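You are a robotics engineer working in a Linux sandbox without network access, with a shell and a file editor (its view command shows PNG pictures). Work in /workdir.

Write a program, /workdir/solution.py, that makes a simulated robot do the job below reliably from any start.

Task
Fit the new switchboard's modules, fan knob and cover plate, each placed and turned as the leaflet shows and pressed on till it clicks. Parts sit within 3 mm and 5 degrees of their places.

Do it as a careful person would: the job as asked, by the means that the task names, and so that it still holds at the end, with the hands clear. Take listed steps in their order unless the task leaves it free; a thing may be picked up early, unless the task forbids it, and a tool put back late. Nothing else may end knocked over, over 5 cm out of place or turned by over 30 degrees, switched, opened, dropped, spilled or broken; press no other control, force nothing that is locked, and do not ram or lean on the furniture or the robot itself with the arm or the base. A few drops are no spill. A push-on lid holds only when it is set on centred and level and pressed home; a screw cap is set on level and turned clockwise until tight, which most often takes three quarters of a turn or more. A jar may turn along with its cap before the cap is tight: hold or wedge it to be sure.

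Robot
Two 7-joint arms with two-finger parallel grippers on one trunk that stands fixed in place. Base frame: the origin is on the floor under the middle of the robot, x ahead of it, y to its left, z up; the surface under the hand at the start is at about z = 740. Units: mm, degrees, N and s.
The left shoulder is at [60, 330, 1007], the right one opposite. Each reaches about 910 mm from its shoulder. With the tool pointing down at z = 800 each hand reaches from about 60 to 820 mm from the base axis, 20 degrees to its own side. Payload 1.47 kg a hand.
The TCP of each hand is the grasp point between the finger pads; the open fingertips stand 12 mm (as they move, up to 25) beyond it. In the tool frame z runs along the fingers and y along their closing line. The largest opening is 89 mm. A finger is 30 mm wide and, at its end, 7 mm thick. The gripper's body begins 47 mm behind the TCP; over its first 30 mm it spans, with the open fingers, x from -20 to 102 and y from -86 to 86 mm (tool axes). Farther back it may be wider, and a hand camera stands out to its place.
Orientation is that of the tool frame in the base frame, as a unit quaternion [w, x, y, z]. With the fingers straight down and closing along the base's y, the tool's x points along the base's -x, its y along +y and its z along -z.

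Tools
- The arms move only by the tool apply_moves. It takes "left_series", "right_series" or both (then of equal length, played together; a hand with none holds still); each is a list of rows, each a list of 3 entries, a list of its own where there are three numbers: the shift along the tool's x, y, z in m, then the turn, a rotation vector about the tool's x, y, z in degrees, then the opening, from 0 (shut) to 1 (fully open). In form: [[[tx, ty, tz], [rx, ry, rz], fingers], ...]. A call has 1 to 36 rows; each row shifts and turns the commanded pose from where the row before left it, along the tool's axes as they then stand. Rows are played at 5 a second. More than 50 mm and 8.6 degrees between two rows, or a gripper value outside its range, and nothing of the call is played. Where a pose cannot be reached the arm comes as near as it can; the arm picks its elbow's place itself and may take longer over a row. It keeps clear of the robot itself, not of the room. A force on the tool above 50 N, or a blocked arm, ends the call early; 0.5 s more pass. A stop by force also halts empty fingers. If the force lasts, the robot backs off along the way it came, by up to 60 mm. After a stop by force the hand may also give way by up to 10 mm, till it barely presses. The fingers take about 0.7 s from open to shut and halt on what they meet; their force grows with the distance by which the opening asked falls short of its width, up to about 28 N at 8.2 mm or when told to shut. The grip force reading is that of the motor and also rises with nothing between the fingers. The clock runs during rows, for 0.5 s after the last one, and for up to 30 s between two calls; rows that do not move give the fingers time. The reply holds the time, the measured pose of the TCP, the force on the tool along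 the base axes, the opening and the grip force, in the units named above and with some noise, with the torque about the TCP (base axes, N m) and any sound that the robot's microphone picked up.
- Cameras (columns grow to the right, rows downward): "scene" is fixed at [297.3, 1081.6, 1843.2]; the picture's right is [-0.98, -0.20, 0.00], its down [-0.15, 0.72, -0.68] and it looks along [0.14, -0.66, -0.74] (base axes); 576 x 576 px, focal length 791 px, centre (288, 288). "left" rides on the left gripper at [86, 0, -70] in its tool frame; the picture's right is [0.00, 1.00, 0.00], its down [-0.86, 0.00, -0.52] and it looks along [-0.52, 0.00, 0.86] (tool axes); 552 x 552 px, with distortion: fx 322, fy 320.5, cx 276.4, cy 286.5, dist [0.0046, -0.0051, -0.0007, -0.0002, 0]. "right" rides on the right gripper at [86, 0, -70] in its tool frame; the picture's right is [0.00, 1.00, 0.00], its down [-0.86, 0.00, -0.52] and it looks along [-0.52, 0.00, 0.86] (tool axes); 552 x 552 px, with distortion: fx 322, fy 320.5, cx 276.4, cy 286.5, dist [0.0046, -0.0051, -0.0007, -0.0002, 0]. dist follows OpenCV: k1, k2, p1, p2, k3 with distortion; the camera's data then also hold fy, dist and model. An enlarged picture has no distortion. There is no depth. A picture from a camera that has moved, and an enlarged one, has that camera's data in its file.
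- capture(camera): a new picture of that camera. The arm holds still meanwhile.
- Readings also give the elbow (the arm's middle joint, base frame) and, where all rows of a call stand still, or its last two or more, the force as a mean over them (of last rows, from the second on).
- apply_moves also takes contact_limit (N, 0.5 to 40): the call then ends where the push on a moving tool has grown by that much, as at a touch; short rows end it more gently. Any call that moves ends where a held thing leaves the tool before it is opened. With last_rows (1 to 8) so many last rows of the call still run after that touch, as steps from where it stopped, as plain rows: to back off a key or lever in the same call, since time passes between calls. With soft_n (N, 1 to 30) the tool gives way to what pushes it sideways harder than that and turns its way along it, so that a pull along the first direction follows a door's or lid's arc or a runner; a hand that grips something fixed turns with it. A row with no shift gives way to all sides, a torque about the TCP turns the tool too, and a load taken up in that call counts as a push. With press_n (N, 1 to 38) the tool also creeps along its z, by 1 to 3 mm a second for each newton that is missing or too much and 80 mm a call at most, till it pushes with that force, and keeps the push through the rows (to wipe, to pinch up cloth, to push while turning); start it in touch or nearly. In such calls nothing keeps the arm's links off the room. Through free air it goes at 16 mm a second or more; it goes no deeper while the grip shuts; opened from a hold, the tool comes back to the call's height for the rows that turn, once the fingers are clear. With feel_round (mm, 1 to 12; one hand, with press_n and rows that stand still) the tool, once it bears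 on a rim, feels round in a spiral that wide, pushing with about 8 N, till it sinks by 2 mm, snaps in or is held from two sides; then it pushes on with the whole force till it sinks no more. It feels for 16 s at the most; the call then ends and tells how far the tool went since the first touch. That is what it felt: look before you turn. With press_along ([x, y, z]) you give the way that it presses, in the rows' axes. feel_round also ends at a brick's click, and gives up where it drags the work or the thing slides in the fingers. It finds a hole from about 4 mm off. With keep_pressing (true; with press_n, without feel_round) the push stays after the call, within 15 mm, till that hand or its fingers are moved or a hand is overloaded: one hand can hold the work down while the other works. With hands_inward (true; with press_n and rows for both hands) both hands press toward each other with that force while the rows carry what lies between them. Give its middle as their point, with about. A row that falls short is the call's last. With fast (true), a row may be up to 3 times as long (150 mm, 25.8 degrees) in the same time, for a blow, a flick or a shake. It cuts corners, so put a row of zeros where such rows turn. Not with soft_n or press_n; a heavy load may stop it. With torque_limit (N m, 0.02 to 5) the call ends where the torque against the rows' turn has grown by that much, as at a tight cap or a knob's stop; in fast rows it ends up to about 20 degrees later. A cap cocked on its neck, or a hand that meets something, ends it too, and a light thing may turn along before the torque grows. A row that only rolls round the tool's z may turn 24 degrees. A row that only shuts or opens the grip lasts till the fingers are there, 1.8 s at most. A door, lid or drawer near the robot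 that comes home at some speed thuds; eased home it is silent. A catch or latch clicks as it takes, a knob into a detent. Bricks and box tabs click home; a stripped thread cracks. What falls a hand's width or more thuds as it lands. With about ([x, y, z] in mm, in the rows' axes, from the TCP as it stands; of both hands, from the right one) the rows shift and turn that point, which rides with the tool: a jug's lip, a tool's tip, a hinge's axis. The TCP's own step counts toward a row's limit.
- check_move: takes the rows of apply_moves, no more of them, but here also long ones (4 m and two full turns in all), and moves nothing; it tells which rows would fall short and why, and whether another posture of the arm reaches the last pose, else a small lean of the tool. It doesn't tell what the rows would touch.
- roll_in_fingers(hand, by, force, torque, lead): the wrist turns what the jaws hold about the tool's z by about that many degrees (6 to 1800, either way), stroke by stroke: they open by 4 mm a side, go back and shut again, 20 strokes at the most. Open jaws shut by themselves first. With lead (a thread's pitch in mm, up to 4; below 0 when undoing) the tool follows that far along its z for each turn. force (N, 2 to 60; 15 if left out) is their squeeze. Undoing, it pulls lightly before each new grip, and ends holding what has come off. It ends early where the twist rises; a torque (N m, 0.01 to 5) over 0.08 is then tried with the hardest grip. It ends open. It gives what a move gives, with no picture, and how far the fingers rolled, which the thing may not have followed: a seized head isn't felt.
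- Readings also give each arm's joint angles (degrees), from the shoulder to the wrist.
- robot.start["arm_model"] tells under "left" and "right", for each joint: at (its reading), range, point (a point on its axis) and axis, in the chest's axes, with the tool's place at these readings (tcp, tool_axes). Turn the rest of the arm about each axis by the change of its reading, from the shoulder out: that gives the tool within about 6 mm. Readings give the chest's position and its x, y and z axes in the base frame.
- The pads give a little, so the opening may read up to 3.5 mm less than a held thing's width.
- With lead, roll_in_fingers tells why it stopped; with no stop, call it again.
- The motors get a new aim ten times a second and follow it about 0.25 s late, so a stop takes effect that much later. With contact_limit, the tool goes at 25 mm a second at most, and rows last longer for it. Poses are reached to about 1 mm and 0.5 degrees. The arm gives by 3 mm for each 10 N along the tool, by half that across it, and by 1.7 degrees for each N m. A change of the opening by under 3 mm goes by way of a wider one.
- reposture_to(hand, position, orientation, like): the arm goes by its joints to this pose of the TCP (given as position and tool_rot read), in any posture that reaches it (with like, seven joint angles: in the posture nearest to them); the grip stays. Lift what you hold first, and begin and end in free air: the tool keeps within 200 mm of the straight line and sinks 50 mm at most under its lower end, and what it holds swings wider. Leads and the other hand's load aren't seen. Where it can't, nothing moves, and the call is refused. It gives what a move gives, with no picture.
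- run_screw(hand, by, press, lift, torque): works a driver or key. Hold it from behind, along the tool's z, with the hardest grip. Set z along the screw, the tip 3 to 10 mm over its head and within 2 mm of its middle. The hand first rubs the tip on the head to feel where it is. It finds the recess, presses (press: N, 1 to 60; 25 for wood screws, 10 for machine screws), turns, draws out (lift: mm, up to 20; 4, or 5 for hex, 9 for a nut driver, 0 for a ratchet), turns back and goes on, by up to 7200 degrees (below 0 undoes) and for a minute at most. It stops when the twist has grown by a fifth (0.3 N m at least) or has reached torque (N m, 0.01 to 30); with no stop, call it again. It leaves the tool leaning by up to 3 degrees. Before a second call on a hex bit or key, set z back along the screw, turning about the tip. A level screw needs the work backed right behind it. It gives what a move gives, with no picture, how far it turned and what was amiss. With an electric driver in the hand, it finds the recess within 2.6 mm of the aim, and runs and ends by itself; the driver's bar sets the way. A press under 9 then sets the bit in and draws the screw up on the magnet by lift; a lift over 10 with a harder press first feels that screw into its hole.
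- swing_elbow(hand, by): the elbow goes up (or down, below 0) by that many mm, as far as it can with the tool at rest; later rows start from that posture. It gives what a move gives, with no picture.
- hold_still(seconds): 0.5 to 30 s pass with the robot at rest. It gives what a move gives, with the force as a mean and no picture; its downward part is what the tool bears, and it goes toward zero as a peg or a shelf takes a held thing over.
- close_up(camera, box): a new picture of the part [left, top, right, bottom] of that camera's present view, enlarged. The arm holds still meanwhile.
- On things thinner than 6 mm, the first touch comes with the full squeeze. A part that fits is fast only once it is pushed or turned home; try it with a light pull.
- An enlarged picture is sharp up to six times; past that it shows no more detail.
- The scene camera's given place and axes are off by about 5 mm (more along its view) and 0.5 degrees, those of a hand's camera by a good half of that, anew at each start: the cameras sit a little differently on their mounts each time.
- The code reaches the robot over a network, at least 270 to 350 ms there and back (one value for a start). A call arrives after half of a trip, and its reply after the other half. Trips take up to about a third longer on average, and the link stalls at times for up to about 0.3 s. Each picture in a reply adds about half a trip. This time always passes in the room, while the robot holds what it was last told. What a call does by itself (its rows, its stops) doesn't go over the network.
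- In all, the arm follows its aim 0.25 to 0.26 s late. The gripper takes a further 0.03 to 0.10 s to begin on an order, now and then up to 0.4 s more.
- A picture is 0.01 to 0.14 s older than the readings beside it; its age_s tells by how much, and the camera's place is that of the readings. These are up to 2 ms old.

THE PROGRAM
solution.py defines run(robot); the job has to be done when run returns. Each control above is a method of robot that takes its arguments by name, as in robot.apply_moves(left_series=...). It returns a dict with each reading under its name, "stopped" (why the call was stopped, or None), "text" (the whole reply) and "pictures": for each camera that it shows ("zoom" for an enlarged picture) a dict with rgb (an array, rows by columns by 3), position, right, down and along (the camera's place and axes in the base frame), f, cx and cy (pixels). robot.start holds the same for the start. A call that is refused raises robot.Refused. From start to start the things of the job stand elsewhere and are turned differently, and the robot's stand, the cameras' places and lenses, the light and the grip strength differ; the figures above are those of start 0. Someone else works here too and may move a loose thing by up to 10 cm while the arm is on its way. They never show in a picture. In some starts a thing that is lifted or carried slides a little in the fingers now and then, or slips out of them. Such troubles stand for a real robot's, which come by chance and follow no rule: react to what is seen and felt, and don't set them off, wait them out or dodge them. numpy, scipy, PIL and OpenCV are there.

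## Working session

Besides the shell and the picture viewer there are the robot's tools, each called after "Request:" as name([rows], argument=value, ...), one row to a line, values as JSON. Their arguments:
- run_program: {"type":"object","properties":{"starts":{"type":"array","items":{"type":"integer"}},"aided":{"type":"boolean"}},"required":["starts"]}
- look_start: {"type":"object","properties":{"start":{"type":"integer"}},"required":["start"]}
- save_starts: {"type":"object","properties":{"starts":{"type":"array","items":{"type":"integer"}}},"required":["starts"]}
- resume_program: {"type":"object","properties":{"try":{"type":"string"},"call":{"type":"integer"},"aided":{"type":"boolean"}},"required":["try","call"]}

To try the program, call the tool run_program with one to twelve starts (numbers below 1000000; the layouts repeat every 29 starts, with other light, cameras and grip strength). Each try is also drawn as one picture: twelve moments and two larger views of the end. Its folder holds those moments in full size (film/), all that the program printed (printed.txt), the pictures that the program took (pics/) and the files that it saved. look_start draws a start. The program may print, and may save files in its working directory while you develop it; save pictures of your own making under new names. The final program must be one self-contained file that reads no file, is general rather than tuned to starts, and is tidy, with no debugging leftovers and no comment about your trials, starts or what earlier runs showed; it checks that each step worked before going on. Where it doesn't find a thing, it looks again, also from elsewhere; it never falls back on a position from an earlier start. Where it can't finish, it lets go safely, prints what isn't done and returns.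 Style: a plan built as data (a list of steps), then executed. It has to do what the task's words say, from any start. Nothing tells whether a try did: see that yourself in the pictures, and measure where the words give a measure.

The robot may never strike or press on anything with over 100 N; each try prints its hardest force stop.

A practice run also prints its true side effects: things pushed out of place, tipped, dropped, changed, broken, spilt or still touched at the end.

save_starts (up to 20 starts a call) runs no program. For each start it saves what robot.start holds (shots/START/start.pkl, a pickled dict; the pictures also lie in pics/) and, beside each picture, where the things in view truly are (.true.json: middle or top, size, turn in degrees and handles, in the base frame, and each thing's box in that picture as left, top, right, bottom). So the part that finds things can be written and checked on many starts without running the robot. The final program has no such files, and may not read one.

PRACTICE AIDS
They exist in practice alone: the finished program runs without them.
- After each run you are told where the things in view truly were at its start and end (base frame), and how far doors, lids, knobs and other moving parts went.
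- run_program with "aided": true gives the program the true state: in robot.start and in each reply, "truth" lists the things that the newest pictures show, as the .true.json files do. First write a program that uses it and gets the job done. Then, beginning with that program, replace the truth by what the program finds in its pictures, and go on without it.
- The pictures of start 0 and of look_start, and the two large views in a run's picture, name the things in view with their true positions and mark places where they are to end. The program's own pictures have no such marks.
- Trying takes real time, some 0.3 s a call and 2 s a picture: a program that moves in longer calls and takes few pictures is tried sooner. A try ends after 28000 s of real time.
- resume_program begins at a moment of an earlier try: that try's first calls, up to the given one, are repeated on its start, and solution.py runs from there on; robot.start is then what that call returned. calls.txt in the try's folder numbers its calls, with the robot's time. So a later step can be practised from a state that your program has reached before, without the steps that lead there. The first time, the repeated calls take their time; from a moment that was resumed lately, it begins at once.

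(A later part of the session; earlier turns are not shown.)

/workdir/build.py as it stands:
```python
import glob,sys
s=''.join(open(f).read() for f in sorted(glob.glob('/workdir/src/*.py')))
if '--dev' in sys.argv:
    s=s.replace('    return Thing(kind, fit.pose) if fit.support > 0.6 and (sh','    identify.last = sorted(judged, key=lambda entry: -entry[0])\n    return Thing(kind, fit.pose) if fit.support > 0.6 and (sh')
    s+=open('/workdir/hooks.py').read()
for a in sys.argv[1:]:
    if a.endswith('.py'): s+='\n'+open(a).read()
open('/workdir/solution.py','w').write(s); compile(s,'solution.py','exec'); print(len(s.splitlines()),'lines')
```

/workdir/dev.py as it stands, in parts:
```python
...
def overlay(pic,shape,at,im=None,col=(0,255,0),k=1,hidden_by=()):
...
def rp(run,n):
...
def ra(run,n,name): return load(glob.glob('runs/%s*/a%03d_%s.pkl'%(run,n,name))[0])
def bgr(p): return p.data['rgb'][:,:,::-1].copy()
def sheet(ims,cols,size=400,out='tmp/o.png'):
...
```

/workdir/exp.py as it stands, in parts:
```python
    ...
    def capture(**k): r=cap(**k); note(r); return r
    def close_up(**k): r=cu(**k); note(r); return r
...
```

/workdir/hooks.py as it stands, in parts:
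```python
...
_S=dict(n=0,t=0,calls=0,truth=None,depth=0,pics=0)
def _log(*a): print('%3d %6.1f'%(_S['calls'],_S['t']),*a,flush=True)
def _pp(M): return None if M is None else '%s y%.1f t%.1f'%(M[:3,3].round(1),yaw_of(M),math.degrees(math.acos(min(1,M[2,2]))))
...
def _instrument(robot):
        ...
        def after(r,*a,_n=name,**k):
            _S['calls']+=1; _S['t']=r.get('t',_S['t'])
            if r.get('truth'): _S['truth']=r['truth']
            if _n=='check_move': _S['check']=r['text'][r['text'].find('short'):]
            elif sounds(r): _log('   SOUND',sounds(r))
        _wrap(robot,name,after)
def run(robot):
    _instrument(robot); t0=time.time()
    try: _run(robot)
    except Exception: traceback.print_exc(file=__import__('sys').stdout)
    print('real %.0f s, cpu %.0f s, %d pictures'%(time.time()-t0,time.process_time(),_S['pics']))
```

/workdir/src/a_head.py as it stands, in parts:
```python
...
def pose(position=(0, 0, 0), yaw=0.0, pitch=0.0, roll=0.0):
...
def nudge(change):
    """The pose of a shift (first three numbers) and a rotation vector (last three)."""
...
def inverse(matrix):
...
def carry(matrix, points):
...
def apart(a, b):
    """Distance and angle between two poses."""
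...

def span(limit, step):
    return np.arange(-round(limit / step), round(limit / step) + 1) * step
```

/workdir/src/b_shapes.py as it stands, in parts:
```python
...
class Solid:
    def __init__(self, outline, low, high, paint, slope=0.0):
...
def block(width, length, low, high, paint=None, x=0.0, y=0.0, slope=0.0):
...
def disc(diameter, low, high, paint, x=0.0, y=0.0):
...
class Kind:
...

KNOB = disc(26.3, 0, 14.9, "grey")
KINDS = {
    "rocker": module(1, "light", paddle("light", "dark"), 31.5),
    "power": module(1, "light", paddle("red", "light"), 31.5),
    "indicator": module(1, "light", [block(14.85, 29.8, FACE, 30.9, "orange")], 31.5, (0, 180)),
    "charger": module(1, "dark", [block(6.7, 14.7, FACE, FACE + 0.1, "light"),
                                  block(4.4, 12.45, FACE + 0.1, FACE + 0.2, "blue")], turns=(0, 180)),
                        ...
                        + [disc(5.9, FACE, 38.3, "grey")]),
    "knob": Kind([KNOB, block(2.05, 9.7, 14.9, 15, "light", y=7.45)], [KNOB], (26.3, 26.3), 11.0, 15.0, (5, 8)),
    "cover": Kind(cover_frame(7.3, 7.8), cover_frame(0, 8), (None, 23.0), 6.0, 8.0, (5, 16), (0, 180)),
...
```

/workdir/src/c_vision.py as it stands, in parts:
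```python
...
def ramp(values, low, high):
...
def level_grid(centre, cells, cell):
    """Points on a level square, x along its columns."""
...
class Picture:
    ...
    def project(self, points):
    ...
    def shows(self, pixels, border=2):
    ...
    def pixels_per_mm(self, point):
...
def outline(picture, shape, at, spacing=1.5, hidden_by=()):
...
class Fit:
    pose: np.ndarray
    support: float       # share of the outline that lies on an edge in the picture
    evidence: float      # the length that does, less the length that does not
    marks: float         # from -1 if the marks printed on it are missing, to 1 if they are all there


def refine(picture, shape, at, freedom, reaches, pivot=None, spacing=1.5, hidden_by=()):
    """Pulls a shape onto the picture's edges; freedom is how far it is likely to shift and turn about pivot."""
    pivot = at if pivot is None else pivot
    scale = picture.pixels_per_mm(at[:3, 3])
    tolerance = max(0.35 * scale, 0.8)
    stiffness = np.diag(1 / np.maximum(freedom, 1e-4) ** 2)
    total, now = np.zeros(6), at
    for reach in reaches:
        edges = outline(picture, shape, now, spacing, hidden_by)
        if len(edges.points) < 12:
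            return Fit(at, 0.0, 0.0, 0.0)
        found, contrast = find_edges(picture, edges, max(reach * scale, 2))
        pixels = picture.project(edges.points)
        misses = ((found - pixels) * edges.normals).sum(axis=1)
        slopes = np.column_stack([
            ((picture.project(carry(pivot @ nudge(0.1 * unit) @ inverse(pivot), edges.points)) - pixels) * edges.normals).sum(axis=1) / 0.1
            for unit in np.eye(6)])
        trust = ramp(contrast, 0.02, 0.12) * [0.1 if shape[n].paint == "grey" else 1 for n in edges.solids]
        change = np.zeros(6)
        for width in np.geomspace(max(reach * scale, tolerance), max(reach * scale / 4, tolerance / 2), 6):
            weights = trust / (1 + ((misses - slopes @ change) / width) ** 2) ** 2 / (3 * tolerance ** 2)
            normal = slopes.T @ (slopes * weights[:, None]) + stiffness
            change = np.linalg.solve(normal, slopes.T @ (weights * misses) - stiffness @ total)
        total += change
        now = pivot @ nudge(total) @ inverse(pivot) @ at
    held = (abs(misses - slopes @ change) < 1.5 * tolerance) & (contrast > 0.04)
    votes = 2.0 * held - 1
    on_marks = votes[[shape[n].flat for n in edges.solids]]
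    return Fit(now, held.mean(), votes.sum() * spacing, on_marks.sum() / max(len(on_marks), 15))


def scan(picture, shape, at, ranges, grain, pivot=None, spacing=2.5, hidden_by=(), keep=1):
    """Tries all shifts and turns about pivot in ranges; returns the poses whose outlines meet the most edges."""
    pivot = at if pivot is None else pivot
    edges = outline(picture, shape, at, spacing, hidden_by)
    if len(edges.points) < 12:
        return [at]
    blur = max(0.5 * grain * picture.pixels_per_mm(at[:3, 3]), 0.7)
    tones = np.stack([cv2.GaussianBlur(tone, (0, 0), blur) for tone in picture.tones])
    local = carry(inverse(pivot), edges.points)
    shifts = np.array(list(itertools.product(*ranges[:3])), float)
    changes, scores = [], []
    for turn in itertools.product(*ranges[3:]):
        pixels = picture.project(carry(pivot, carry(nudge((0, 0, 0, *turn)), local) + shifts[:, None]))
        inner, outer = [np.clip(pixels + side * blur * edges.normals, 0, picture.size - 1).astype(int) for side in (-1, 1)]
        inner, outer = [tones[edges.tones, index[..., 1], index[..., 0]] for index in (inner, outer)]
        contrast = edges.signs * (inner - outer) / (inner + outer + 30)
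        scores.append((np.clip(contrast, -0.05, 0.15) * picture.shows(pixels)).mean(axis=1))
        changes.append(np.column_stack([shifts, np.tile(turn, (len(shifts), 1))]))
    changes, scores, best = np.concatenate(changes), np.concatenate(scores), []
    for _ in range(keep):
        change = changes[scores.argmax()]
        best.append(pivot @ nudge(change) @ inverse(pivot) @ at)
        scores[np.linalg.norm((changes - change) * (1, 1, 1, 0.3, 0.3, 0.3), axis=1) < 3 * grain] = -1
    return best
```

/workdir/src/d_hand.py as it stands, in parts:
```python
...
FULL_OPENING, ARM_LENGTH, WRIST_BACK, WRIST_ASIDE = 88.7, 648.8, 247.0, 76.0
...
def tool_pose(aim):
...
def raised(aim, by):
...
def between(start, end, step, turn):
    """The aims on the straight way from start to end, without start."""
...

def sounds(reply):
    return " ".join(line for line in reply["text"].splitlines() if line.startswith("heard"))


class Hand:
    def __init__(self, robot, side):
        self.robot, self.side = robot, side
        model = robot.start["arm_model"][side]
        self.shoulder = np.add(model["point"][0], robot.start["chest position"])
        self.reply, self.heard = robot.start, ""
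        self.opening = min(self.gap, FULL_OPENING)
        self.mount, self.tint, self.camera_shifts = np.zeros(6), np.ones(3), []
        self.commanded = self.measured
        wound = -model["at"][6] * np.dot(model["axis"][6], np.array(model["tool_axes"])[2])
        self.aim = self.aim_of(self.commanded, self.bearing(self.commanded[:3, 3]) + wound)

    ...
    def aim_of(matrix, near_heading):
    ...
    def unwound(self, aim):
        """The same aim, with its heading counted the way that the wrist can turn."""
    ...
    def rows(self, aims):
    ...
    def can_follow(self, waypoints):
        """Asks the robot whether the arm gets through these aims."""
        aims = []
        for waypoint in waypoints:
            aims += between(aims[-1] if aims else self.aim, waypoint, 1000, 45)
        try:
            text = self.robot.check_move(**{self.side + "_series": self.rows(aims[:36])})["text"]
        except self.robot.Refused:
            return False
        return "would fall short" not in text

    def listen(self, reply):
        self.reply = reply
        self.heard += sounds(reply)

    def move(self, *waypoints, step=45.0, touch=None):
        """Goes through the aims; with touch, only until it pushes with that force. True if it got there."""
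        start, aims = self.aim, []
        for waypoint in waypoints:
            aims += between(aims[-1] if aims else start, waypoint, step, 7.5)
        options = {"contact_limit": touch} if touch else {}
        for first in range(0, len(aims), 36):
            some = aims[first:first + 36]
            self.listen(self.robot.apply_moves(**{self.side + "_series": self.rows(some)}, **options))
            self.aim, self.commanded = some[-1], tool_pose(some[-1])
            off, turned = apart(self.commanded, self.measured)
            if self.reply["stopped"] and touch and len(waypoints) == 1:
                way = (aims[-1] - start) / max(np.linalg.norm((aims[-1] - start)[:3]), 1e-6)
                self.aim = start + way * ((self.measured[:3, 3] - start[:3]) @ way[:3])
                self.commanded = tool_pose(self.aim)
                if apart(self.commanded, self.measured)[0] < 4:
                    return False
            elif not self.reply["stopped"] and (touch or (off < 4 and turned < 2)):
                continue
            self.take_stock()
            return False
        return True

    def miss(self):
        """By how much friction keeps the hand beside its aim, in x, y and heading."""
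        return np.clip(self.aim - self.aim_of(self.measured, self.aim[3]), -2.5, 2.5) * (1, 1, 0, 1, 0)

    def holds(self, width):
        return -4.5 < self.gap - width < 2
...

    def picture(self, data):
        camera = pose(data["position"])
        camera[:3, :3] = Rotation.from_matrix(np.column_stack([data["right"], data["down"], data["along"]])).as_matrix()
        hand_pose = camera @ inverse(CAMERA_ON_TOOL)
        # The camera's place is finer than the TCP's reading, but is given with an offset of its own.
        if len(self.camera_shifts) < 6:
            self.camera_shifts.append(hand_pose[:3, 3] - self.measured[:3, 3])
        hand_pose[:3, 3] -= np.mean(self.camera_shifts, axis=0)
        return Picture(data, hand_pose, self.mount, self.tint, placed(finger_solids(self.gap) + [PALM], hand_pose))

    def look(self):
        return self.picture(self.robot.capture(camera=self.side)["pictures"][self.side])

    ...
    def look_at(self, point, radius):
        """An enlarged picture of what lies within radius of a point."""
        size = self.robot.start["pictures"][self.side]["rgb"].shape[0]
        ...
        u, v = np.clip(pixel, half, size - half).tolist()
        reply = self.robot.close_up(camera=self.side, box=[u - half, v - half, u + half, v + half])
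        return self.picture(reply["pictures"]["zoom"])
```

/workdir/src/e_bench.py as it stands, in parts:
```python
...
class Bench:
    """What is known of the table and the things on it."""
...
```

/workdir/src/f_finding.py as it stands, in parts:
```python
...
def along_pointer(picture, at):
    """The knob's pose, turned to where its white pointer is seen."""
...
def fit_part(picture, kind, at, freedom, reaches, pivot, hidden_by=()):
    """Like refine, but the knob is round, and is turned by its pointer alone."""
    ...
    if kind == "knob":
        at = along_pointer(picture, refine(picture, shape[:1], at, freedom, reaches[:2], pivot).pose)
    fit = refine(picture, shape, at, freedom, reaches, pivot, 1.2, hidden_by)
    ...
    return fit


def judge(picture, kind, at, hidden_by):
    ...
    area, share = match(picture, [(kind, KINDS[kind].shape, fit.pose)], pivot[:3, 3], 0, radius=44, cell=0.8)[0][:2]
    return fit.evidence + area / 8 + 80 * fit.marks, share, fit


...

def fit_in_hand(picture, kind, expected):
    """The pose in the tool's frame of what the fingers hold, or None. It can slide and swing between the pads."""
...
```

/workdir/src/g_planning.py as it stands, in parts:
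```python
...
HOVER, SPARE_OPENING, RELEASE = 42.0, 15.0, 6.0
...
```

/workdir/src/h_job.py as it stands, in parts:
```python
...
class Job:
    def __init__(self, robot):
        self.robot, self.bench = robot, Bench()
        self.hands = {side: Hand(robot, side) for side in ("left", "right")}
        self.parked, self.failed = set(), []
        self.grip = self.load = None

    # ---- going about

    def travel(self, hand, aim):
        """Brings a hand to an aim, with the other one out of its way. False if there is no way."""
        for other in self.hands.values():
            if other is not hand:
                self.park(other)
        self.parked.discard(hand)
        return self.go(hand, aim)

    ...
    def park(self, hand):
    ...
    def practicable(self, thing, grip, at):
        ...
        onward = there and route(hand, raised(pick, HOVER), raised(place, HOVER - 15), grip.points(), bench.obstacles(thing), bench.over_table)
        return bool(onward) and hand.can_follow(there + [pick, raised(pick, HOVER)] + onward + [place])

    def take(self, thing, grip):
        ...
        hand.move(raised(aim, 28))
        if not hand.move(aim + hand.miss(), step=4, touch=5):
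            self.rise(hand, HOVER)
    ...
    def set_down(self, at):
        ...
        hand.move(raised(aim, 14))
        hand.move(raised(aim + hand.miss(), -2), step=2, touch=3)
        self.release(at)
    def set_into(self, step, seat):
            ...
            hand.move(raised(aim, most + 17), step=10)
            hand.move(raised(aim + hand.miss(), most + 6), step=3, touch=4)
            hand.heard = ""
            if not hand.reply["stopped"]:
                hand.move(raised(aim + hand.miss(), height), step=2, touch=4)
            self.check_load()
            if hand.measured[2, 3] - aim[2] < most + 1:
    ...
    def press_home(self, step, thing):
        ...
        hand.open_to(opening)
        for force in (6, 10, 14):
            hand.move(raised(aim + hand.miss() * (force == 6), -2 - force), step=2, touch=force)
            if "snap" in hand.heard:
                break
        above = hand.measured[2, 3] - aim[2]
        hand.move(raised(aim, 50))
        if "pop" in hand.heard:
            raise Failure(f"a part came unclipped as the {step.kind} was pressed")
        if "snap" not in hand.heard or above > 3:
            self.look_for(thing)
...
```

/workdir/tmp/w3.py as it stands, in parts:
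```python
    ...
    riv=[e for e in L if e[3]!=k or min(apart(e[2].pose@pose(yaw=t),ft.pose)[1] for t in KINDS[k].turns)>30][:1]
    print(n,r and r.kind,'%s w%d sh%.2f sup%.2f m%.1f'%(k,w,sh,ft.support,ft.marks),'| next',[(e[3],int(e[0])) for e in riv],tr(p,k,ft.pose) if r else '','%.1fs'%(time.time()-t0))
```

```bash
cd /workdir; cat > sub.py <<'EOF'
def sub(f,a,b):
    f='/workdir/'+f; s=open(f).read(); assert s.count(a)==1,(f,a,s.count(a)); open(f,'w').write(s.replace(a,b))
def cut(f,a,b,new):
    f='/workdir/'+f; s=open(f).read(); assert s.count(a)==1,(f,a,s.count(a)); i=s.index(a); j=s.index(b,i) if b else len(s); open(f,'w').write(s[:i]+new+s[j:])
EOF
./py - <<'EOF'
from sub import *
C='src/c_vision.py'
sub(C,"    marks: float         # from -1 if the marks printed on it are missing, to 1 if they are all there\n","")
sub(C,"return Fit(at, 0.0, 0.0, 0.0)","return Fit(at, 0.0, 0.0)")
sub(C,'''    votes = 2.0 * held - 1
    on_marks = votes[[shape[n].flat for n in edges.solids]]
    return Fit(now, held.mean(), votes.sum() * spacing, on_marks.sum() / max(len(on_marks), 15))''','''    return Fit(now, held.mean(), (2 * held - 1).sum() * spacing)


def contrast_across(tones, edges, pixels, distance):
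    """How much the tones differ, the right way round, at this distance to either side of an outline."""
    inner, outer = [np.clip(pixels + side * distance * edges.normals, 0, tones.shape[1] - 1).astype(int) for side in (-1, 1)]
    inner, outer = [tones[edges.tones, index[..., 1], index[..., 0]] for index in (inner, outer)]
    return edges.signs * (inner - outer) / (inner + outer + 30)


def marks_seen(picture, shape, at):
    """From -1 if the marks printed on a shape are missing, to 1 if they are all there."""
    edges = outline(picture, shape, at, 1.0)
    contrast = contrast_across(picture.tones, edges, picture.project(edges.points), 0.9 * picture.pixels_per_mm(at[:3, 3]))
    votes = [2 * ramp(value, 0.02, 0.08) - 1 for value, number in zip(contrast, edges.solids) if shape[number].flat]
    return sum(votes) / max(len(votes), 15)''')
sub(C,'''        inner, outer = [np.clip(pixels + side * blur * edges.normals, 0, picture.size - 1).astype(int) for side in (-1, 1)]
        inner, outer = [tones[edges.tones, index[..., 1], index[..., 0]] for index in (inner, outer)]
        contrast = edges.signs * (inner - outer) / (inner + outer + 30)
        scores.append((np.clip(contrast, -0.05, 0.15) * picture.shows(pixels)).mean(axis=1))''','''        scores.append((np.clip(contrast_across(tones, edges, pixels, blur), -0.05, 0.15) * picture.shows(pixels)).mean(axis=1))''')
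sub('src/f_finding.py',"80 * fit.marks","80 * marks_seen(picture, KINDS[kind].shape, fit.pose)")
sub('tmp/w3.py',"ft.marks","marks_seen(p,KINDS[k].shape,ft.pose)")
EOF
./py tmp/w3.py 017 13 22 27 37 60 65 75 82 89
cat > tmp/w4.py <<'EOF'
from dev import *
p=rp('017',90); a=ra('017',90,'inhand'); kind='knob'; expected=a['expected']
shape, at = KINDS[kind].shape, p.hand_pose @ expected
pivot = p.hand_pose @ pose(carry(expected, (0, 0, KINDS[kind].waist)))
guesses = [at] + scan(p, shape, at, [span(12, 1.5), [0], span(7.5, 1.5), [0], span(24, 4), [0]], 1.5, pivot, keep=4)
ims=[]
for g in guesses:
    f=fit_part(p, kind, g, (3, 0.7, 2, 0.7, 4, 1), (2, 1.5, 1, 0.6), pivot); r=inverse(p.hand_pose)@f.pose; m=(0,0,11)
    print(f.support,f.evidence,carry(r,m)-carry(expected,m),Rotation.from_matrix(r[:3,:3]@expected[:3,:3].T).as_rotvec(degrees=True))
EOF
./py tmp/w4.py
```

```text
13 charger charger w416 sh0.71 sup0.87 m1.0 | next [('knob', 18)] err [0.8 0.1 0.1] y0.2 2.3s
22 rocker rocker w369 sh0.78 sup0.78 m1.0 | next [('blank', 274)] err [ 0.7  0.6 -0.1] y0.2 2.0s
27 indicator indicator w382 sh0.67 sup0.84 m0.0 | next [('blank', 179)] err [1.2 0.4 0.1] y0.1 1.9s
37 rocker rocker w368 sh0.83 sup0.84 m1.0 | next [('blank', 323)] err [ 0.2 -0.3 -0.1] y-0.6 1.8s
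60 power power w430 sh0.19 sup0.94 m0.8 | next [('rocker', 294)] err [-0.5  0.2 -0.8] y0.0 1.7s
65 power power w434 sh0.19 sup0.95 m0.8 | next [('rocker', 358)] err [-0.5  0.3 -0.5] y0.2 2.2s
75 blank blank w239 sh0.42 sup0.95 m0.0 | next [('rocker', 187)] err [ 0.2  0.2 -0.5] y179.7 8.3s
82 charger charger w482 sh0.90 sup0.94 m1.0 | next [('knob', -26)] err [ 0.  -0.8 -0.6] y179.7 2.4s
89 knob knob w182 sh0.74 sup0.71 m1.0 | next [('knob', 149)] err [-0.1  0.8  0.6] y0.4 8.4s
0.6896551724137931 39.6 [-1.39 -0.42 -0.31] [ 2.71  0.1  -6.07]
0.9431818181818182 93.6 [-3.86 -0.18  2.25] [ 2.24  4.65 -5.54]
0.4942528735632184 -1.2 [-1.82 -0.49 -0.29] [ 3.09 -3.51 -6.38]
0.631578947368421 30.0 [-6.87  0.16  5.3 ] [ 1.52 11.53 -4.63]
0.5454545454545454 10.799999999999999 [-7.98 -0.08  5.37] [ 3.25 -3.78 -6.65]
```

```bash
cd /workdir; cat >> tmp/w4.py <<'EOF'
    im=overlay(p,shape,f.pose,k=3); u,v=(p.project(carry(at,(0,0,10)))*3).astype(int); r=int(p.pixels_per_mm(at[:3,3])*3*18)
    ims.append(np.clip(im[v-r:v+r,u-r:u+r].astype(float)**.6*9.1,0,255).astype(np.uint8))
sheet(ims[:2],2,600)
EOF
./py tmp/w4.py >/dev/null
```

```text
(no output)
```

View /workdir/tmp/o.png

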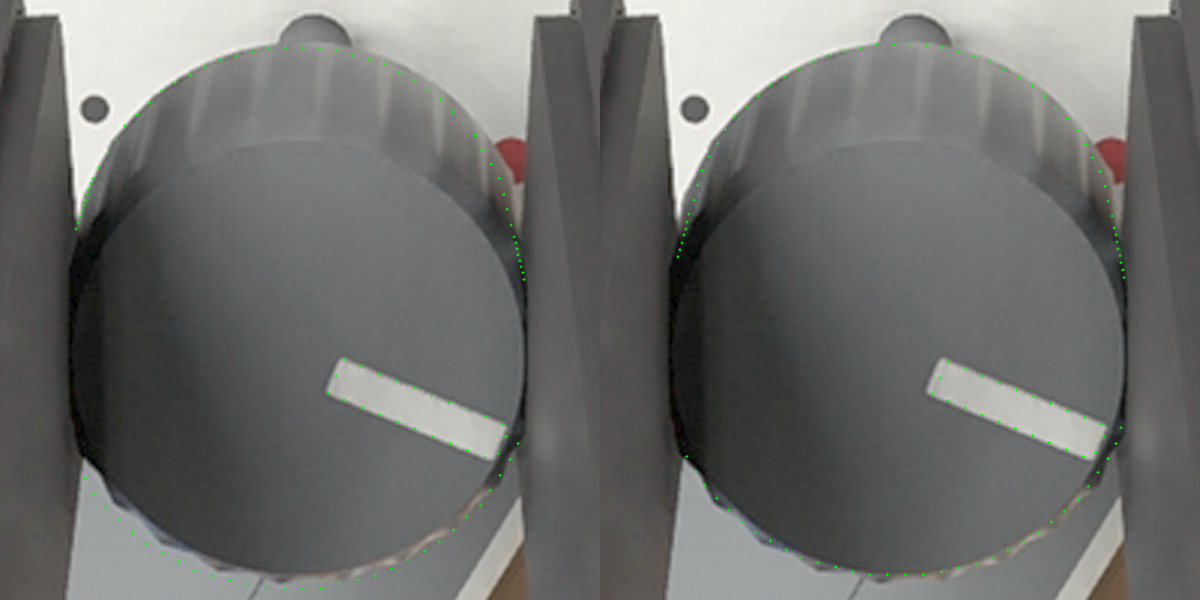

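```bash
cd /workdir; cat > tmp/w5.py <<'EOF'
from dev import *
# rectified top views of the knob
ims=[]
for n,name in ((14,'identify'),(89,'identify'),(90,'inhand')):
    p=rp('017',n); a=ra('017',n,name)
    at=a['result'][1] if name=='identify' else p.hand_pose@a['expected']
    at=along_pointer(p,at)
    grid=level_grid((0,0,15),225,1/15)
    im=cv2.remap(bgr(p),np.float32(p.project(carry(at,grid))-.5),None,cv2.INTER_CUBIC)
    im=np.clip(im.astype(float)**.6*9.1,0,255).astype(np.uint8)
    for k in range(0,451,15): cv2.line(im,(k,220),(k,230),(0,0,255),1); cv2.line(im,(220,k),(230,k),(0,0,255),1)
    ims.append(im); print(at[:3,3])
sheet(ims,3,451)
EOF
./py tmp/w5.py
```

```text
[720.58 -83.42 740.2 ]
[720.68 -83.38 740.19]
[620.09  25.92 845.15]
```

View /workdir/tmp/o.png

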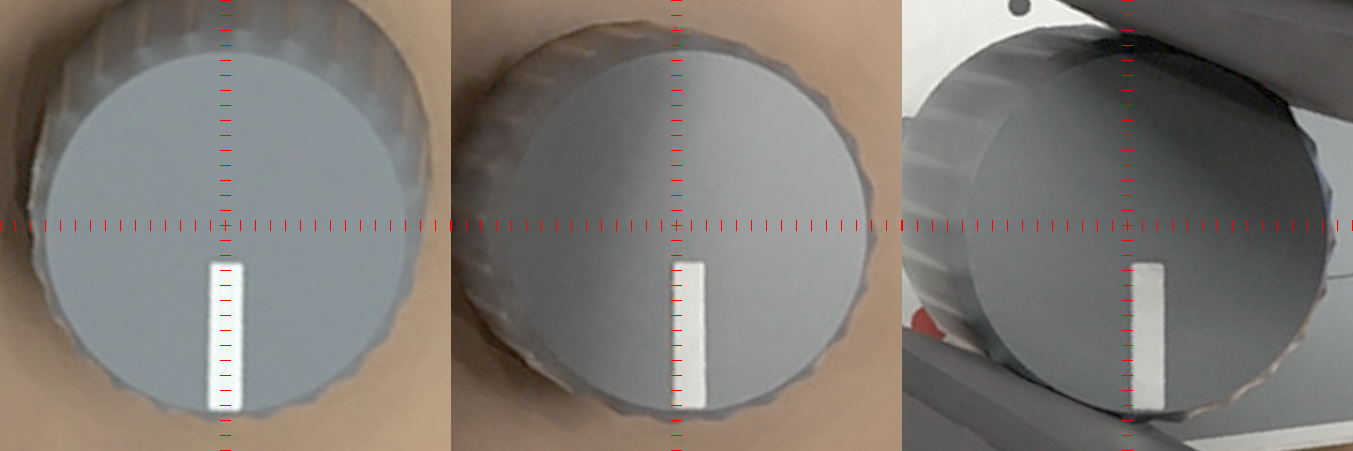

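```bash
cd /workdir; ./py - <<'EOF'
from sub import *
B='src/b_shapes.py'
sub(B,'''KNOB = disc(26.3, 0, 14.9, "grey")\n''','''KNOB = [disc(26.2, 0, 13.5, "grey"), disc(24, 13.5, 14.9, "grey")]\n''')
sub(B,'''Kind([KNOB, block(2.05, 9.7, 14.9, 15, "light", y=7.45)], [KNOB], (26.3, 26.3)''','''Kind(KNOB + [block(2.05, 9.7, 14.9, 15, "light", y=7.35)], KNOB, (26.2, 26.2)''')
sub('src/f_finding.py',"refine(picture, shape[:1], at,","refine(picture, KNOB, at,")

D='src/d_hand.py'
cut(D,'def sounds(reply):','class Hand:','')
sub(D,'''    def __init__(self, robot, side):
        self.robot, self.side = robot, side
''','''    def __init__(self, robot, side, heard):
        """heard is the list that collects the sounds."""
        self.robot, self.side, self.heard, self.reply = robot, side, heard, robot.start
''')
sub(D,'''        self.reply, self.heard = robot.start, ""\n''','')
sub(D,'''            text = self.robot.check_move(**{self.side + "_series": self.rows(aims[:36])})["text"]
        except self.robot.Refused:
            return False
        return "would fall short" not in text
''','''            reply = self.listen(self.robot.check_move(**{self.side + "_series": self.rows(aims[:36])}))
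        except self.robot.Refused:
            return False
        return "would fall short" not in reply["text"]
''')
cut(D,'    def listen(self, reply):','    def picture(self, data):','''    def listen(self, reply):
        self.heard += [line for line in reply["text"].splitlines() if line.startswith("heard")]
        return reply

    def play(self, rows, **options):
        self.reply = self.listen(self.robot.apply_moves(**{self.side + "_series": rows}, **options))

    def move(self, *waypoints, step=44.0, touch=None):
        """Goes through the aims; with touch, only until it pushes with that force. True if it got there."""
        aims = []
        for waypoint in waypoints:
            aims += between(aims[-1] if aims else self.aim, waypoint, step, 6.8)
        for first in range(0, len(aims), 36):
            some = aims[first:first + 36]
            self.play(self.rows(some), **({"contact_limit": touch} if touch else {}))
            off, turned = apart(tool_pose(some[-1]), self.measured)
            if self.reply["stopped"] or off > 10 or turned > 3:
                self.commanded = self.measured
                self.aim = self.unwound(self.aim_of(self.commanded, 0))
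                return False
            # Rows are relative, so their errors add up: the next move makes up for half of what is missed.
            self.aim, self.commanded = some[-1], halfway(tool_pose(some[-1]), self.measured)
        return True

    def holds(self, width):
        return -4.5 < self.gap - width < 2

    def open_to(self, opening):
        self.opening = min(opening, FULL_OPENING)
        self.play([[[0, 0, 0], [0, 0, 0], float(self.opening / FULL_OPENING)]])

''')
sub(D,'''self.robot.capture(camera=self.side)["pictures"]''','''self.listen(self.robot.capture(camera=self.side))["pictures"]''')
sub(D,'''reply = self.robot.close_up(camera=self.side, box=[u - half, v - half, u + half, v + half])''','''reply = self.listen(self.robot.close_up(camera=self.side, box=[u - half, v - half, u + half, v + half]))''')
sub('src/a_head.py','def span(limit, step):','''def halfway(a, b):
    change = inverse(a) @ b
    return a @ nudge(np.r_[change[:3, 3], Rotation.from_matrix(change[:3, :3]).as_rotvec(degrees=True)] / 2)


def span(limit, step):''')

J='src/h_job.py'
sub(J,'''        self.robot, self.bench = robot, Bench()
        self.hands = {side: Hand(robot, side) for side in ("left", "right")}
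''','''        self.robot, self.bench, self.sounds = robot, Bench(), []
        self.hands = {side: Hand(robot, side, self.sounds) for side in ("left", "right")}
''')
sub(J,'''    # ---- going about

    def travel(self, hand, aim):
        """Brings a hand to an aim, with the other one out of its way. False if there is no way."""
        for other in self.hands.values():
            if other is not hand:
                self.park(other)
        self.parked.discard(hand)
''','''    def heard(self, sound):
        return any(sound in line for line in self.sounds)

    # ---- going about

    def make_room_for(self, hand):
        for other in self.hands.values():
            if other is not hand:
                self.park(other)

    def travel(self, hand, aim):
        """Brings a hand to an aim, with the other one out of its way. False if there is no way."""
        self.make_room_for(hand)
        self.parked.discard(hand)
''')
sub(J,'''        return bool(onward) and hand.can_follow(there + [pick, raised(pick, HOVER)] + onward + [place])''','''        if not onward:
            return False
        self.make_room_for(hand)
        return hand.can_follow(there + [pick, raised(pick, HOVER)] + onward + [place])''')
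sub(J,"hand.move(aim + hand.miss(), step=4, touch=5)","hand.move(aim, step=4, touch=5)")
sub(J,"hand.move(raised(aim + hand.miss(), -2), step=2, touch=3)","hand.move(raised(aim, -2), step=2, touch=3)")
sub(J,'''            hand.move(raised(aim + hand.miss(), most + 6), step=3, touch=4)
            hand.heard = ""
            if not hand.reply["stopped"]:
                hand.move(raised(aim + hand.miss(), height), step=2, touch=4)
''','''            self.sounds.clear()
            if hand.move(raised(aim, most + 6), step=3, touch=4):
                hand.move(raised(aim, height), step=2, touch=4)
''')
sub(J,'''        for force in (6, 10, 14):
            hand.move(raised(aim + hand.miss() * (force == 6), -2 - force), step=2, touch=force)
            if "snap" in hand.heard:
''','''        for force in (8, 14, 18):
            hand.move(raised(aim, -2 - force), step=2, touch=force)
            if self.heard("snap"):
''')
sub(J,'if "pop" in hand.heard:','if self.heard("pop"):')
sub(J,'if "snap" not in hand.heard or above > 3:','if not self.heard("snap") or above > 3:')
sub('hooks.py',"def _log(*a)",'''def sounds(reply): return " ".join(line for line in reply["text"].splitlines() if line.startswith("heard"))
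def _log(*a)''')
sub('hooks.py',"""            if _n=='check_move': _S['check']=r['text'][r['text'].find('short'):]
            elif sounds(r)""","""            if _n=='check_move': _S['check']=r['text'][r['text'].find('short'):]
            if sounds(r)""")
sub('hooks.py',"""    print('real %.0f s""","""    print(('.'*99+'\\n')*16,end=''); print('real %.0f s""")
EOF
./py tmp/w4.py; ./py tmp/w3.py 017 14 89 90; grep -n "miss()\|take_stock" src/*.py; python3 build.py --dev
```

```text
0.8936170212765957 88.8 [-0.87 -0.41 -0.85] [ 2.66  0.56 -6.07]
0.9052631578947369 92.39999999999999 [-1.14 -0.34 -0.55] [ 2.64  0.93 -6.03]
0.5764705882352941 15.6 [ 1.08 -0.39 -3.35] [ 3.15 -6.83 -6.15]
0.59375 21.599999999999998 [-6.05 -0.02  3.74] [ 2.81 -0.67 -6.17]
0.5681818181818182 14.399999999999999 [ 3.79 -0.38 -5.98] [ 3.63 -8.1  -6.96]
14 knob knob w228 sh0.74 sup0.88 m1.0 | next [('indicator', -182)] err [0.4 0.6 0.8] y0.5 2.5s
89 knob knob w216 sh0.79 sup0.83 m1.0 | next [('indicator', -129)] err [-0.1  0.6  0.8] y0.5 2.4s
90 inhand knob err [-0.7  0.8  0.1] y-0.4
1530 lines
```

Request:
run_program(starts=[18,1,14], aided=true)

```text
start 18: the program ran to its end; ended at 304 s after 162 calls; force stops 0; side effects: module switch is still touched; picture: runs/019_start18/film.png
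truly, at the start (base frame, mm): grid box middle [644.0, 161.0, 767.0], turned -90.0 degrees; rocker module middle [524.0, -361.0, 756.0], turned -43.0 degrees; rocker module middle [685.0, -181.0, 760.0], turned 15.0 degrees; rocker module middle [532.0, -178.0, 760.0], turned 152.0 degrees; rocker module middle [460.0, 36.0, 756.0], turned -16.0 degrees; regulator module middle [704.0, -74.0, 764.0], turned -47.0 degrees; indicator module middle [416.0, -67.0, 756.0], turned -169.0 degrees; socket module middle [547.0, -48.0, 759.0], turned -173.0 degrees; power module middle [782.0, -269.0, 751.0], turned -167.0 degrees; charger module middle [789.0, -138.0, 755.0], turned 104.0 degrees; blank module middle [738.0, -347.0, 755.0], turned -139.0 degrees; fan knob middle [810.0, -216.0, 747.0], turned 96.0 degrees; cover plate middle [533.0, 541.0, 756.0], turned 28.0 degrees; cover tray middle [569.0, 517.0, 746.0], turned -65.0 degrees
truly, at the end (base frame, mm): grid box middle [644.0, 161.0, 767.0], turned -90.0 degrees; rocker module middle [678.0, 167.0, 802.0], turned -90.0 degrees; rocker module middle [686.0, -181.0, 802.0], turned 15.0 degrees; rocker module middle [679.0, 195.0, 790.0], turned -90.0 degrees; rocker module middle [678.0, 217.0, 790.0], turned -90.0 degrees; regulator module middle [704.0, -74.0, 764.0], turned -47.0 degrees; indicator module middle [416.0, -67.0, 756.0], turned -169.0 degrees; socket module middle [547.0, -48.0, 759.0], turned -173.0 degrees; power module middle [782.0, -269.0, 751.0], turned -167.0 degrees; charger module middle [789.0, -138.0, 755.0], turned 104.0 degrees; blank module middle [738.0, -347.0, 755.0], turned -139.0 degrees; fan knob middle [810.0, -216.0, 747.0], turned 96.0 degrees; cover plate middle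 [533.0, 541.0, 756.0], turned 28.0 degrees; module tray middle [615.0, -140.0, 745.0], turned -90.0 degrees; cover tray middle [569.0, 517.0, 746.0], turned -65.0 degrees; switchboard leaflet middle [925.0, 131.0, 873.0], turned -89.0 degrees
 "solution.py", line 1346, in bring_over
    raise Trouble(f"the {grip.kind} cannot be brought to its place")
<run_path>.Trouble: the rocker cannot be brought to its place

During handling of the above exception, another exception occurred:

Traceback (most recent call last):
  File "solution.py", line 1528, in run
    try: _run(robot)
         ~~~~^^^^^^^
  File "solution.py", line 1457, in run
    job.carry_out(step)
    ~~~~~~~~~~~~~^^^^^^
  File "solution.py", line 1476, in g
    r=f(*a,**k)
  File "solution.py", line 1444, in carry_out
    self.free_hand()
    ~~~~~~~~~~~~~~^^
  File "solution.py", line 1424, in free_hand
    for at in itertools.chain([thing.pose] * on_table, (at for _, _, at in itertools.islice(elsewhere, 12))):
                              ~~~~~~~~~~~~~^~~~~~~~~~
TypeError: can't multiply sequence by non-int of type 'numpy.bool'
...................................................................................................
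...................................................................................................
...................................................................................................
...................................................................................................
...................................................................................................
...................................................................................................
...................................................................................................
...................................................................................................
...................................................................................................
...................................................................................................
...................................................................................................
...................................................................................................
...................................................................................................
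...................................................................................................
...................................................................................................
...................................................................................................
real 513 s, cpu 81 s, 41 pictures

start 1: the program ran to its end; ended at 284 s after 125 calls; force stops 0; side effects: module switch is still touched; picture: runs/019_start1/film.png
truly, at the start (base frame, mm): grid box middle [696.0, 124.0, 767.0], turned -91.0 degrees; rocker module middle [856.0, -196.0, 756.0], turned -111.0 degrees; rocker module middle [772.0, -122.0, 760.0], turned 98.0 degrees; rocker module middle [676.0, -408.0, 756.0], turned -113.0 degrees; rocker module middle [534.0, 124.0, 756.0], turned 86.0 degrees; regulator module middle [820.0, -389.0, 760.0], turned 107.0 degrees; indicator module middle [593.0, -165.0, 760.0], turned 81.0 degrees; socket module middle [743.0, -240.0, 759.0], turned -120.0 degrees; power module middle [683.0, -109.0, 760.0], turned 179.0 degrees; charger module middle [498.0, -160.0, 755.0], turned 1.0 degrees; blank module middle [495.0, 12.0, 755.0], turned -76.0 degrees; fan knob middle [473.0, -71.0, 747.0], turned 121.0 degrees; cover plate middle [611.0, 429.0, 756.0], turned 33.0 degrees; module tray middle [665.0, -190.0, 745.0], turned -90.0 degrees
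truly, at the end (base frame, mm): grid box middle [696.0, 124.0, 767.0], turned -91.0 degrees; rocker module middle [731.0, 157.0, 790.0], turned -91.0 degrees; rocker module middle [772.0, -122.0, 760.0], turned 98.0 degrees; rocker module middle [730.0, 135.0, 832.0], turned -90.0 degrees; rocker module middle [731.0, 180.0, 790.0], turned -91.0 degrees; regulator module middle [820.0, -389.0, 760.0], turned 107.0 degrees; power module middle [683.0, -109.0, 760.0], turned 179.0 degrees; charger module middle [498.0, -160.0, 755.0], turned 1.0 degrees; blank module middle [495.0, 12.0, 755.0], turned -76.0 degrees; fan knob middle [473.0, -71.0, 747.0], turned 121.0 degrees; cover plate middle [611.0, 429.0, 756.0], turned 33.0 degrees; switchboard leaflet middle [958.0, 93.0, 873.0], turned -86.0 degrees; cover tray middle [651.0, 449.0, 746.0], turned -82.0 degrees; module tray middle [665.0, -190.0, 745.0], turned -90.0 degrees
line 1382, in set_into
    raise Trouble(f"the {step.kind} does not sit well enough in the fingers")
<run_path>.Trouble: the rocker does not sit well enough in the fingers

During handling of the above exception, another exception occurred:

Traceback (most recent call last):
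  File "solution.py", line 1528, in run
    try: _run(robot)
         ~~~~^^^^^^^
  File "solution.py", line 1457, in run
    job.carry_out(step)
    ~~~~~~~~~~~~~^^^^^^
  File "solution.py", line 1476, in g
    r=f(*a,**k)
  File "solution.py", line 1444, in carry_out
    self.free_hand()
    ~~~~~~~~~~~~~~^^
  File "solution.py", line 1424, in free_hand
    for at in itertools.chain([thing.pose] * on_table, (at for _, _, at in itertools.islice(elsewhere, 12))):
                              ~~~~~~~~~~~~~^~~~~~~~~~
TypeError: can't multiply sequence by non-int of type 'numpy.bool'
...................................................................................................
...................................................................................................
...................................................................................................
...................................................................................................
...................................................................................................
...................................................................................................
...................................................................................................
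...................................................................................................
...................................................................................................
...................................................................................................
...................................................................................................
...................................................................................................
...................................................................................................
...................................................................................................
...................................................................................................
...................................................................................................
real 476 s, cpu 99 s, 38 pictures

start 14: the program ran to its end; ended at 286 s after 149 calls; force stops 0; side effects: module switch is still touched; picture: runs/019_start14/film.png
truly, at the start (base frame, mm): grid box middle [630.0, 65.0, 767.0], turned -90.0 degrees; rocker module middle [684.0, -290.0, 760.0], turned -47.0 degrees; rocker module middle [485.0, 35.0, 756.0], turned 12.0 degrees; rocker module middle [708.0, -130.0, 760.0], turned 96.0 degrees; rocker module middle [805.0, -215.0, 756.0], turned 158.0 degrees; regulator module middle [493.0, -434.0, 760.0], turned -125.0 degrees; indicator module middle [681.0, -399.0, 756.0], turned -50.0 degrees; socket module middle [432.0, -178.0, 755.0], turned -111.0 degrees; power module middle [726.0, -229.0, 760.0], turned 96.0 degrees; charger module middle [664.0, -460.0, 755.0], turned -150.0 degrees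; blank module middle [633.0, -198.0, 759.0], turned 151.0 degrees; fan knob middle [788.0, 174.0, 747.0], turned -49.0 degrees; cover plate middle [654.0, 337.0, 756.0], turned -155.0 degrees; module tray middle [615.0, -240.0, 745.0], turned -90.0 degrees; cover tray middle [620.0, 370.0, 746.0], turned -90.0 degrees
truly, at the end (base frame, mm): grid box middle [630.0, 65.0, 767.0], turned -90.0 degrees; rocker module middle [665.0, 99.0, 790.0], turned -90.0 degrees; rocker module middle [665.0, 122.0, 790.0], turned -90.0 degrees; rocker module middle [663.0, 80.0, 832.0], turned -90.0 degrees; rocker module middle [805.0, -215.0, 756.0], turned 158.0 degrees; regulator module middle [493.0, -434.0, 760.0], turned -125.0 degrees; indicator module middle [681.0, -399.0, 756.0], turned -50.0 degrees; socket module middle [432.0, -178.0, 755.0], turned -111.0 degrees; power module middle [726.0, -229.0, 760.0], turned 96.0 degrees; charger module middle [664.0, -460.0, 755.0], turned -150.0 degrees; blank module middle [633.0, -198.0, 759.0], turned 151.0 degrees; fan knob middle [788.0, 174.0, 747.0], turned -49.0 degrees; cover plate middle [654.0, 337.0, 756.0], turned -155.0 degrees; switchboard leaflet middle [930.0, 77.0, 873.0], turned -90.0 degrees; cover tray middle [620.0, 370.0, 746.0], turned -90.0 degrees; module tray middle [615.0, -240.0, 745.0], turned -90.0 degrees
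truly, parts that move: pink mailer right inner wall turns from 90 (shut) to 0 (open) degrees: 0 at the start, 0 to 0 on the way, 0 at the end
^^^
  File "solution.py", line 1392, in set_into
    raise Trouble(f"the {step.kind} does not go into its place")
<run_path>.Trouble: the rocker does not go into its place

During handling of the above exception, another exception occurred:

Traceback (most recent call last):
  File "solution.py", line 1528, in run
    try: _run(robot)
         ~~~~^^^^^^^
  File "solution.py", line 1457, in run
    job.carry_out(step)
    ~~~~~~~~~~~~~^^^^^^
  File "solution.py", line 1476, in g
    r=f(*a,**k)
  File "solution.py", line 1444, in carry_out
    self.free_hand()
    ~~~~~~~~~~~~~~^^
  File "solution.py", line 1424, in free_hand
    for at in itertools.chain([thing.pose] * on_table, (at for _, _, at in itertools.islice(elsewhere, 12))):
                              ~~~~~~~~~~~~~^~~~~~~~~~
TypeError: can't multiply sequence by non-int of type 'numpy.bool'
...................................................................................................
...................................................................................................
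...................................................................................................
...................................................................................................
...................................................................................................
...................................................................................................
...................................................................................................
...................................................................................................
...................................................................................................
...................................................................................................
...................................................................................................
...................................................................................................
...................................................................................................
...................................................................................................
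...................................................................................................
...................................................................................................
real 496 s, cpu 80 s, 42 pictures
```

```bash
cd /workdir; cat > lg <<'EOF'
#!/bin/bash
# lg RUN_startS fromcall tocall
awk -v a=${2:-0} -v b=${3:-99999} '{ if ($1+0>0 && $2 ~ /^[0-9]+\.[0-9]$/) c=$1+0; if (c>=a && c<=b && $0 !~ /^\.\.\.\./) print }' /workdir/runs/$1*/printed.txt | sed -e 's/  */ /g' -e 's/\[ /[/g' | cut -c1-${4:-200}
EOF
chmod +x lg; ./lg 019_start18 60 | grep -v "^ File\|\^\|~" | head -75
```

```text
 60 132.8 identify p26 [417. -67. 740.] indicator [416.1 -67.3 739.5] y-168.8 t1.1 indicator w355 sh0.56 sup0.94 | err [-0.2 -0.3 -0.5] y0.2 tilt0
 60 132.8 STEP 0 rocker
 63 141.7 plan rocker [459.5 35.9 740.1] y-15.9 t0.3 left w44 pick [459. 36. 785. -16. -0.] place [678. 218. 819. -90. -0.] seat
 66 145.7 identify p27 [459. 36. 740.] rocker [459. 36.7 740.2] y-15.7 t0.5 rocker w491 sh0.84 sup0.96 | err [-0.8 0.7 0.2] y0.3 tilt0
 68 151.9 move l ok to [459.4 36.8 784.7 -15.7 -0.5] off [0.1 -0.9 -1. -0. 0.1] F [-0.2 0.1 -0.3] gap 59.9 
 69 153.9 grip 0 gap 44.4 
 73 158.9 inhand p28 shift [-0.1 0.3 -0.7] turn [-0.1 -2.3 0.1] | err [0. 0.8 0.8] y0.3 tilt1
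 74 158.9 box p29 [643.4 161.3 794. ] y-89.9 t0.2 sup1.00 | err [-0.6 0.3 -0. ] y0.1 tilt0
 76 163.4 move l ok to [678.1 218.2 840.8 -89.8 2.2] off [-0.8 1.5 -0.9 -0. -0. ] F [0. 0.7 -0.2] gap 44.4 
 77 165.9 move l stop to [678.1 218.2 827.8 -89.8 2.2] off [0.1 1.3 0.6 -0. -0. ] F [1.6 1.1 -2.5] gap 44.4 
 78 167.1 grip 51 gap 50.3 
 82 171.5 grip 0 gap 0.0 
 83 175.2 move l stop to [677.8 217.6 819.9 -89.9 0. ] off [0.7 0. 15.1 0.1 0.2] F [-0.1 -0.5 0.6] gap 0.0 
 84 177.8 SOUND heard: snap
 84 177.8 move l stop to [677.8 217.6 813.9 -89.9 0. ] off [0.3 0.2 16. 0.1 0.3] F [-1.1 0.6 1.3] gap 0.0 heard: snap 
 85 179.0 STEP 1 rocker
 86 179.0 plan rocker [531.4 -178.6 743.9] y151.8 t0.9 left w44 pick [531. -178. 788. -28. -0.] place [678. 195. 818. 90. -1.] seat
 89 183.4 identify p30 [531. -178. 744.] rocker [531.2 -177.4 744. ] y152.2 t0.8 rocker w489 sh0.92 sup0.93 | err [-0.6 0.5 -0. ] y0.2 tilt0
 91 189.8 move l ok to [532.1 -177.8 788.5 -27.8 -1.7] off [0.5 0.7 0.2 0.2 0.1] F [0.1 0.3 0.1] gap 59.3 
 92 191.8 grip 0 gap 44.4 
 96 197.8 inhand p31 shift [-0.1 0.3 0.2] turn [0.1 -1.9 -0.3] | err [0.5 -0.2 0.5] y0.3 tilt1
 97 197.8 box p32 [643.7 161.5 794.1] y-89.9 t0.0 sup0.89 | err [-0.3 0.5 0.1] y0.1 tilt0
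 99 202.3 move l ok to [677.9 195.1 841.8 89.8 1.1] off [-0.5 -0.4 -0.8 0.1 -0.2] F [-0.7 -0.7 0.3] gap 44.4 
100 204.2 move l stop to [677.9 195.1 828.8 89.8 1.1] off [-0.5 -0.1 9.6 0.1 0.2] F [-0.1 -0.2 1. ] gap 44.4 
104 206.8 inhand p33 shift [0. 0. -0.] turn [0. -0.1 -0.1] | err [0. -0.2 0.1] y-0.1 tilt3
105 206.8 box p34 [643.9 161.2 794.3] y-89.9 t0.1 sup0.85 | err [-0.1 0.2 0.3] y0.1 tilt0
107 211.1 move l ok to [678.1 194.7 842. 89.7 1.2] off [-0.7 -0. -0.2 0.2 0.1] F [-0.6 0.1 0. ] gap 44.4 
108 213.5 move l stop to [678.1 194.7 829. 89.7 1.2] off [-0.4 -1.3 1.5 -0.3 -0.4] F [2.4 -0.9 -1.6] gap 44.4 
109 214.7 grip 51 gap 50.3 
113 219.0 grip 0 gap 0.0 
114 223.1 move l stop to [680.2 201.9 823. 75.1 15. ] off [-0.6 1. 13.6 0.1 0.4] F [-0.3 -0.4 -0.2] gap 0.0 
115 225.6 SOUND heard: snap
115 225.6 move l stop to [680.2 201.9 817. 75.1 15. ] off [-0.3 -0. 16. 0. -0. ] F [-1. 0.3 0.8] gap 0.0 heard: snap 
116 226.8 STEP 2 rocker
117 226.8 plan rocker [523.2 -361.5 739.6] y-42.5 t0.8 left w44 pick [519. -358. 785. -43. 35.] place [678. 178. 819. -90. 36.] seat
120 232.4 identify p35 [523. -362. 740.] rocker [523.5 -360.8 740.4] y-42.3 t0.4 rocker w386 sh0.85 sup0.92 | err [-0.5 0.3 0.4] y0.7 tilt0
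122 238.6 move l ok to [519.2 -356.7 785.2 -42.3 36.1] off [0.2 -0.5 0.9 0.1 -0. ] F [-0.6 -0.4 0.5] gap 59.3 
123 240.3 grip 0 gap 44.3 
127 246.7 inhand p36 shift [-1.5 0.4 2.1] turn [-0.2 3.4 -0.2] | err [-0.2 -0.5 0.1] y0.1 tilt0
128 246.7 box p37 [643. 161.4 794.2] y-89.9 t0.1 sup0.99 | err [-1. 0.4 0.2] y0.1 tilt0
130 251.9 move l ok to [677.7 177.1 845. -90. 32.4] off [-0.1 -0.2 0.3 -0.2 -0. ] F [0.3 -1.9 -0.1] gap 44.3 
131 253.9 move l stop to [677.7 177.1 832. -90. 32.4] off [0.3 0.6 8.7 0.2 0.1] F [0.2 1.1 1.2] gap 44.3 
135 256.5 inhand p38 shift [-5.6 0.8 5.7] turn [-0.1 10.2 -0.2] | err [-1.7 0. -8. ] y1.0 tilt4
136 256.5 box p39 [643. 161.4 794.2] y-89.9 t0.0 sup0.99 | err [-1. 0.4 0.2] y0.1 tilt0
138 261.9 move l ok to [678.4 170. 852.8 -90.1 22.2] off [-1.2 -1. -0.3 0.1 -0.2] F [0.6 -0.3 -0.3] gap 44.3 
139 265.0 move l ok to [678.4 170. 839.8 -90.1 22.2] off [-0.7 -0.1 0.2 0. -0.3] F [2.1 -1. 0. ] gap 44.3 
140 266.2 grip 51 gap 50.2 
144 271.0 grip 0 gap 0.2 
145 274.4 move l stop to [677.5 165.5 822.9 -89.9 15. ] off [0.7 -0.1 19.4 -0.2 0.4] F [0.6 -0.5 1.5] gap 0.2 
146 276.2 move l stop to [677.5 165.5 816.9 -89.9 15. ] off [0.8 0.6 23.8 -0.1 -0.4] F [-0.6 0.4 1.2] gap 0.2 
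147 278.7 move l stop to [677.5 165.5 812.9 -89.9 15. ] off [0.6 -0.9 27.9 -0. 0.3] F [-0.4 -0.6 3. ] gap 0.2 
Trying again: the rocker did not click home.
154 288.5 plan rocker [685.7 -180.7 743.8] y15.1 t0.2 right w21 pick [687. -187. 790. 105. 35.] place [671. 173. 820. 0. 35.] seat
157 293.3 identify p41 [686. -181. 744.] rocker [685. -180.8 743.4] y15.2 t0.0 rocker w349 sh0.79 sup1.00 | err [-0. 0.2 -0.6] y0.2 tilt0
159 300.3 move r ok to [686.7 -187. 789.6 105.2 35.1] off [-0.6 0.9 0.5 -0.1 0. ] F [0. 0.1 -0.5] gap 36.6 
160 301.5 grip 0 gap 21.9 
162 303.3 cannot right [671. 172.7 862.5 0.1 35.1] short: row 3 (row 3: joint 1 at its end (1 is at the shoulder); short by 56.0 mm and 16.0 degrees; another posture of the arm reaches the last pose)
Trying again: the rocker cannot be brought to its place.
Traceback (most recent call last):
<run_path>.Trouble: the rocker cannot be brought to its place

During handling of the above exception, another exception occurred:

Traceback (most recent call last):
TypeError: can't multiply sequence by non-int of type 'numpy.bool'
real 513 s, cpu 81 s, 41 pictures
```

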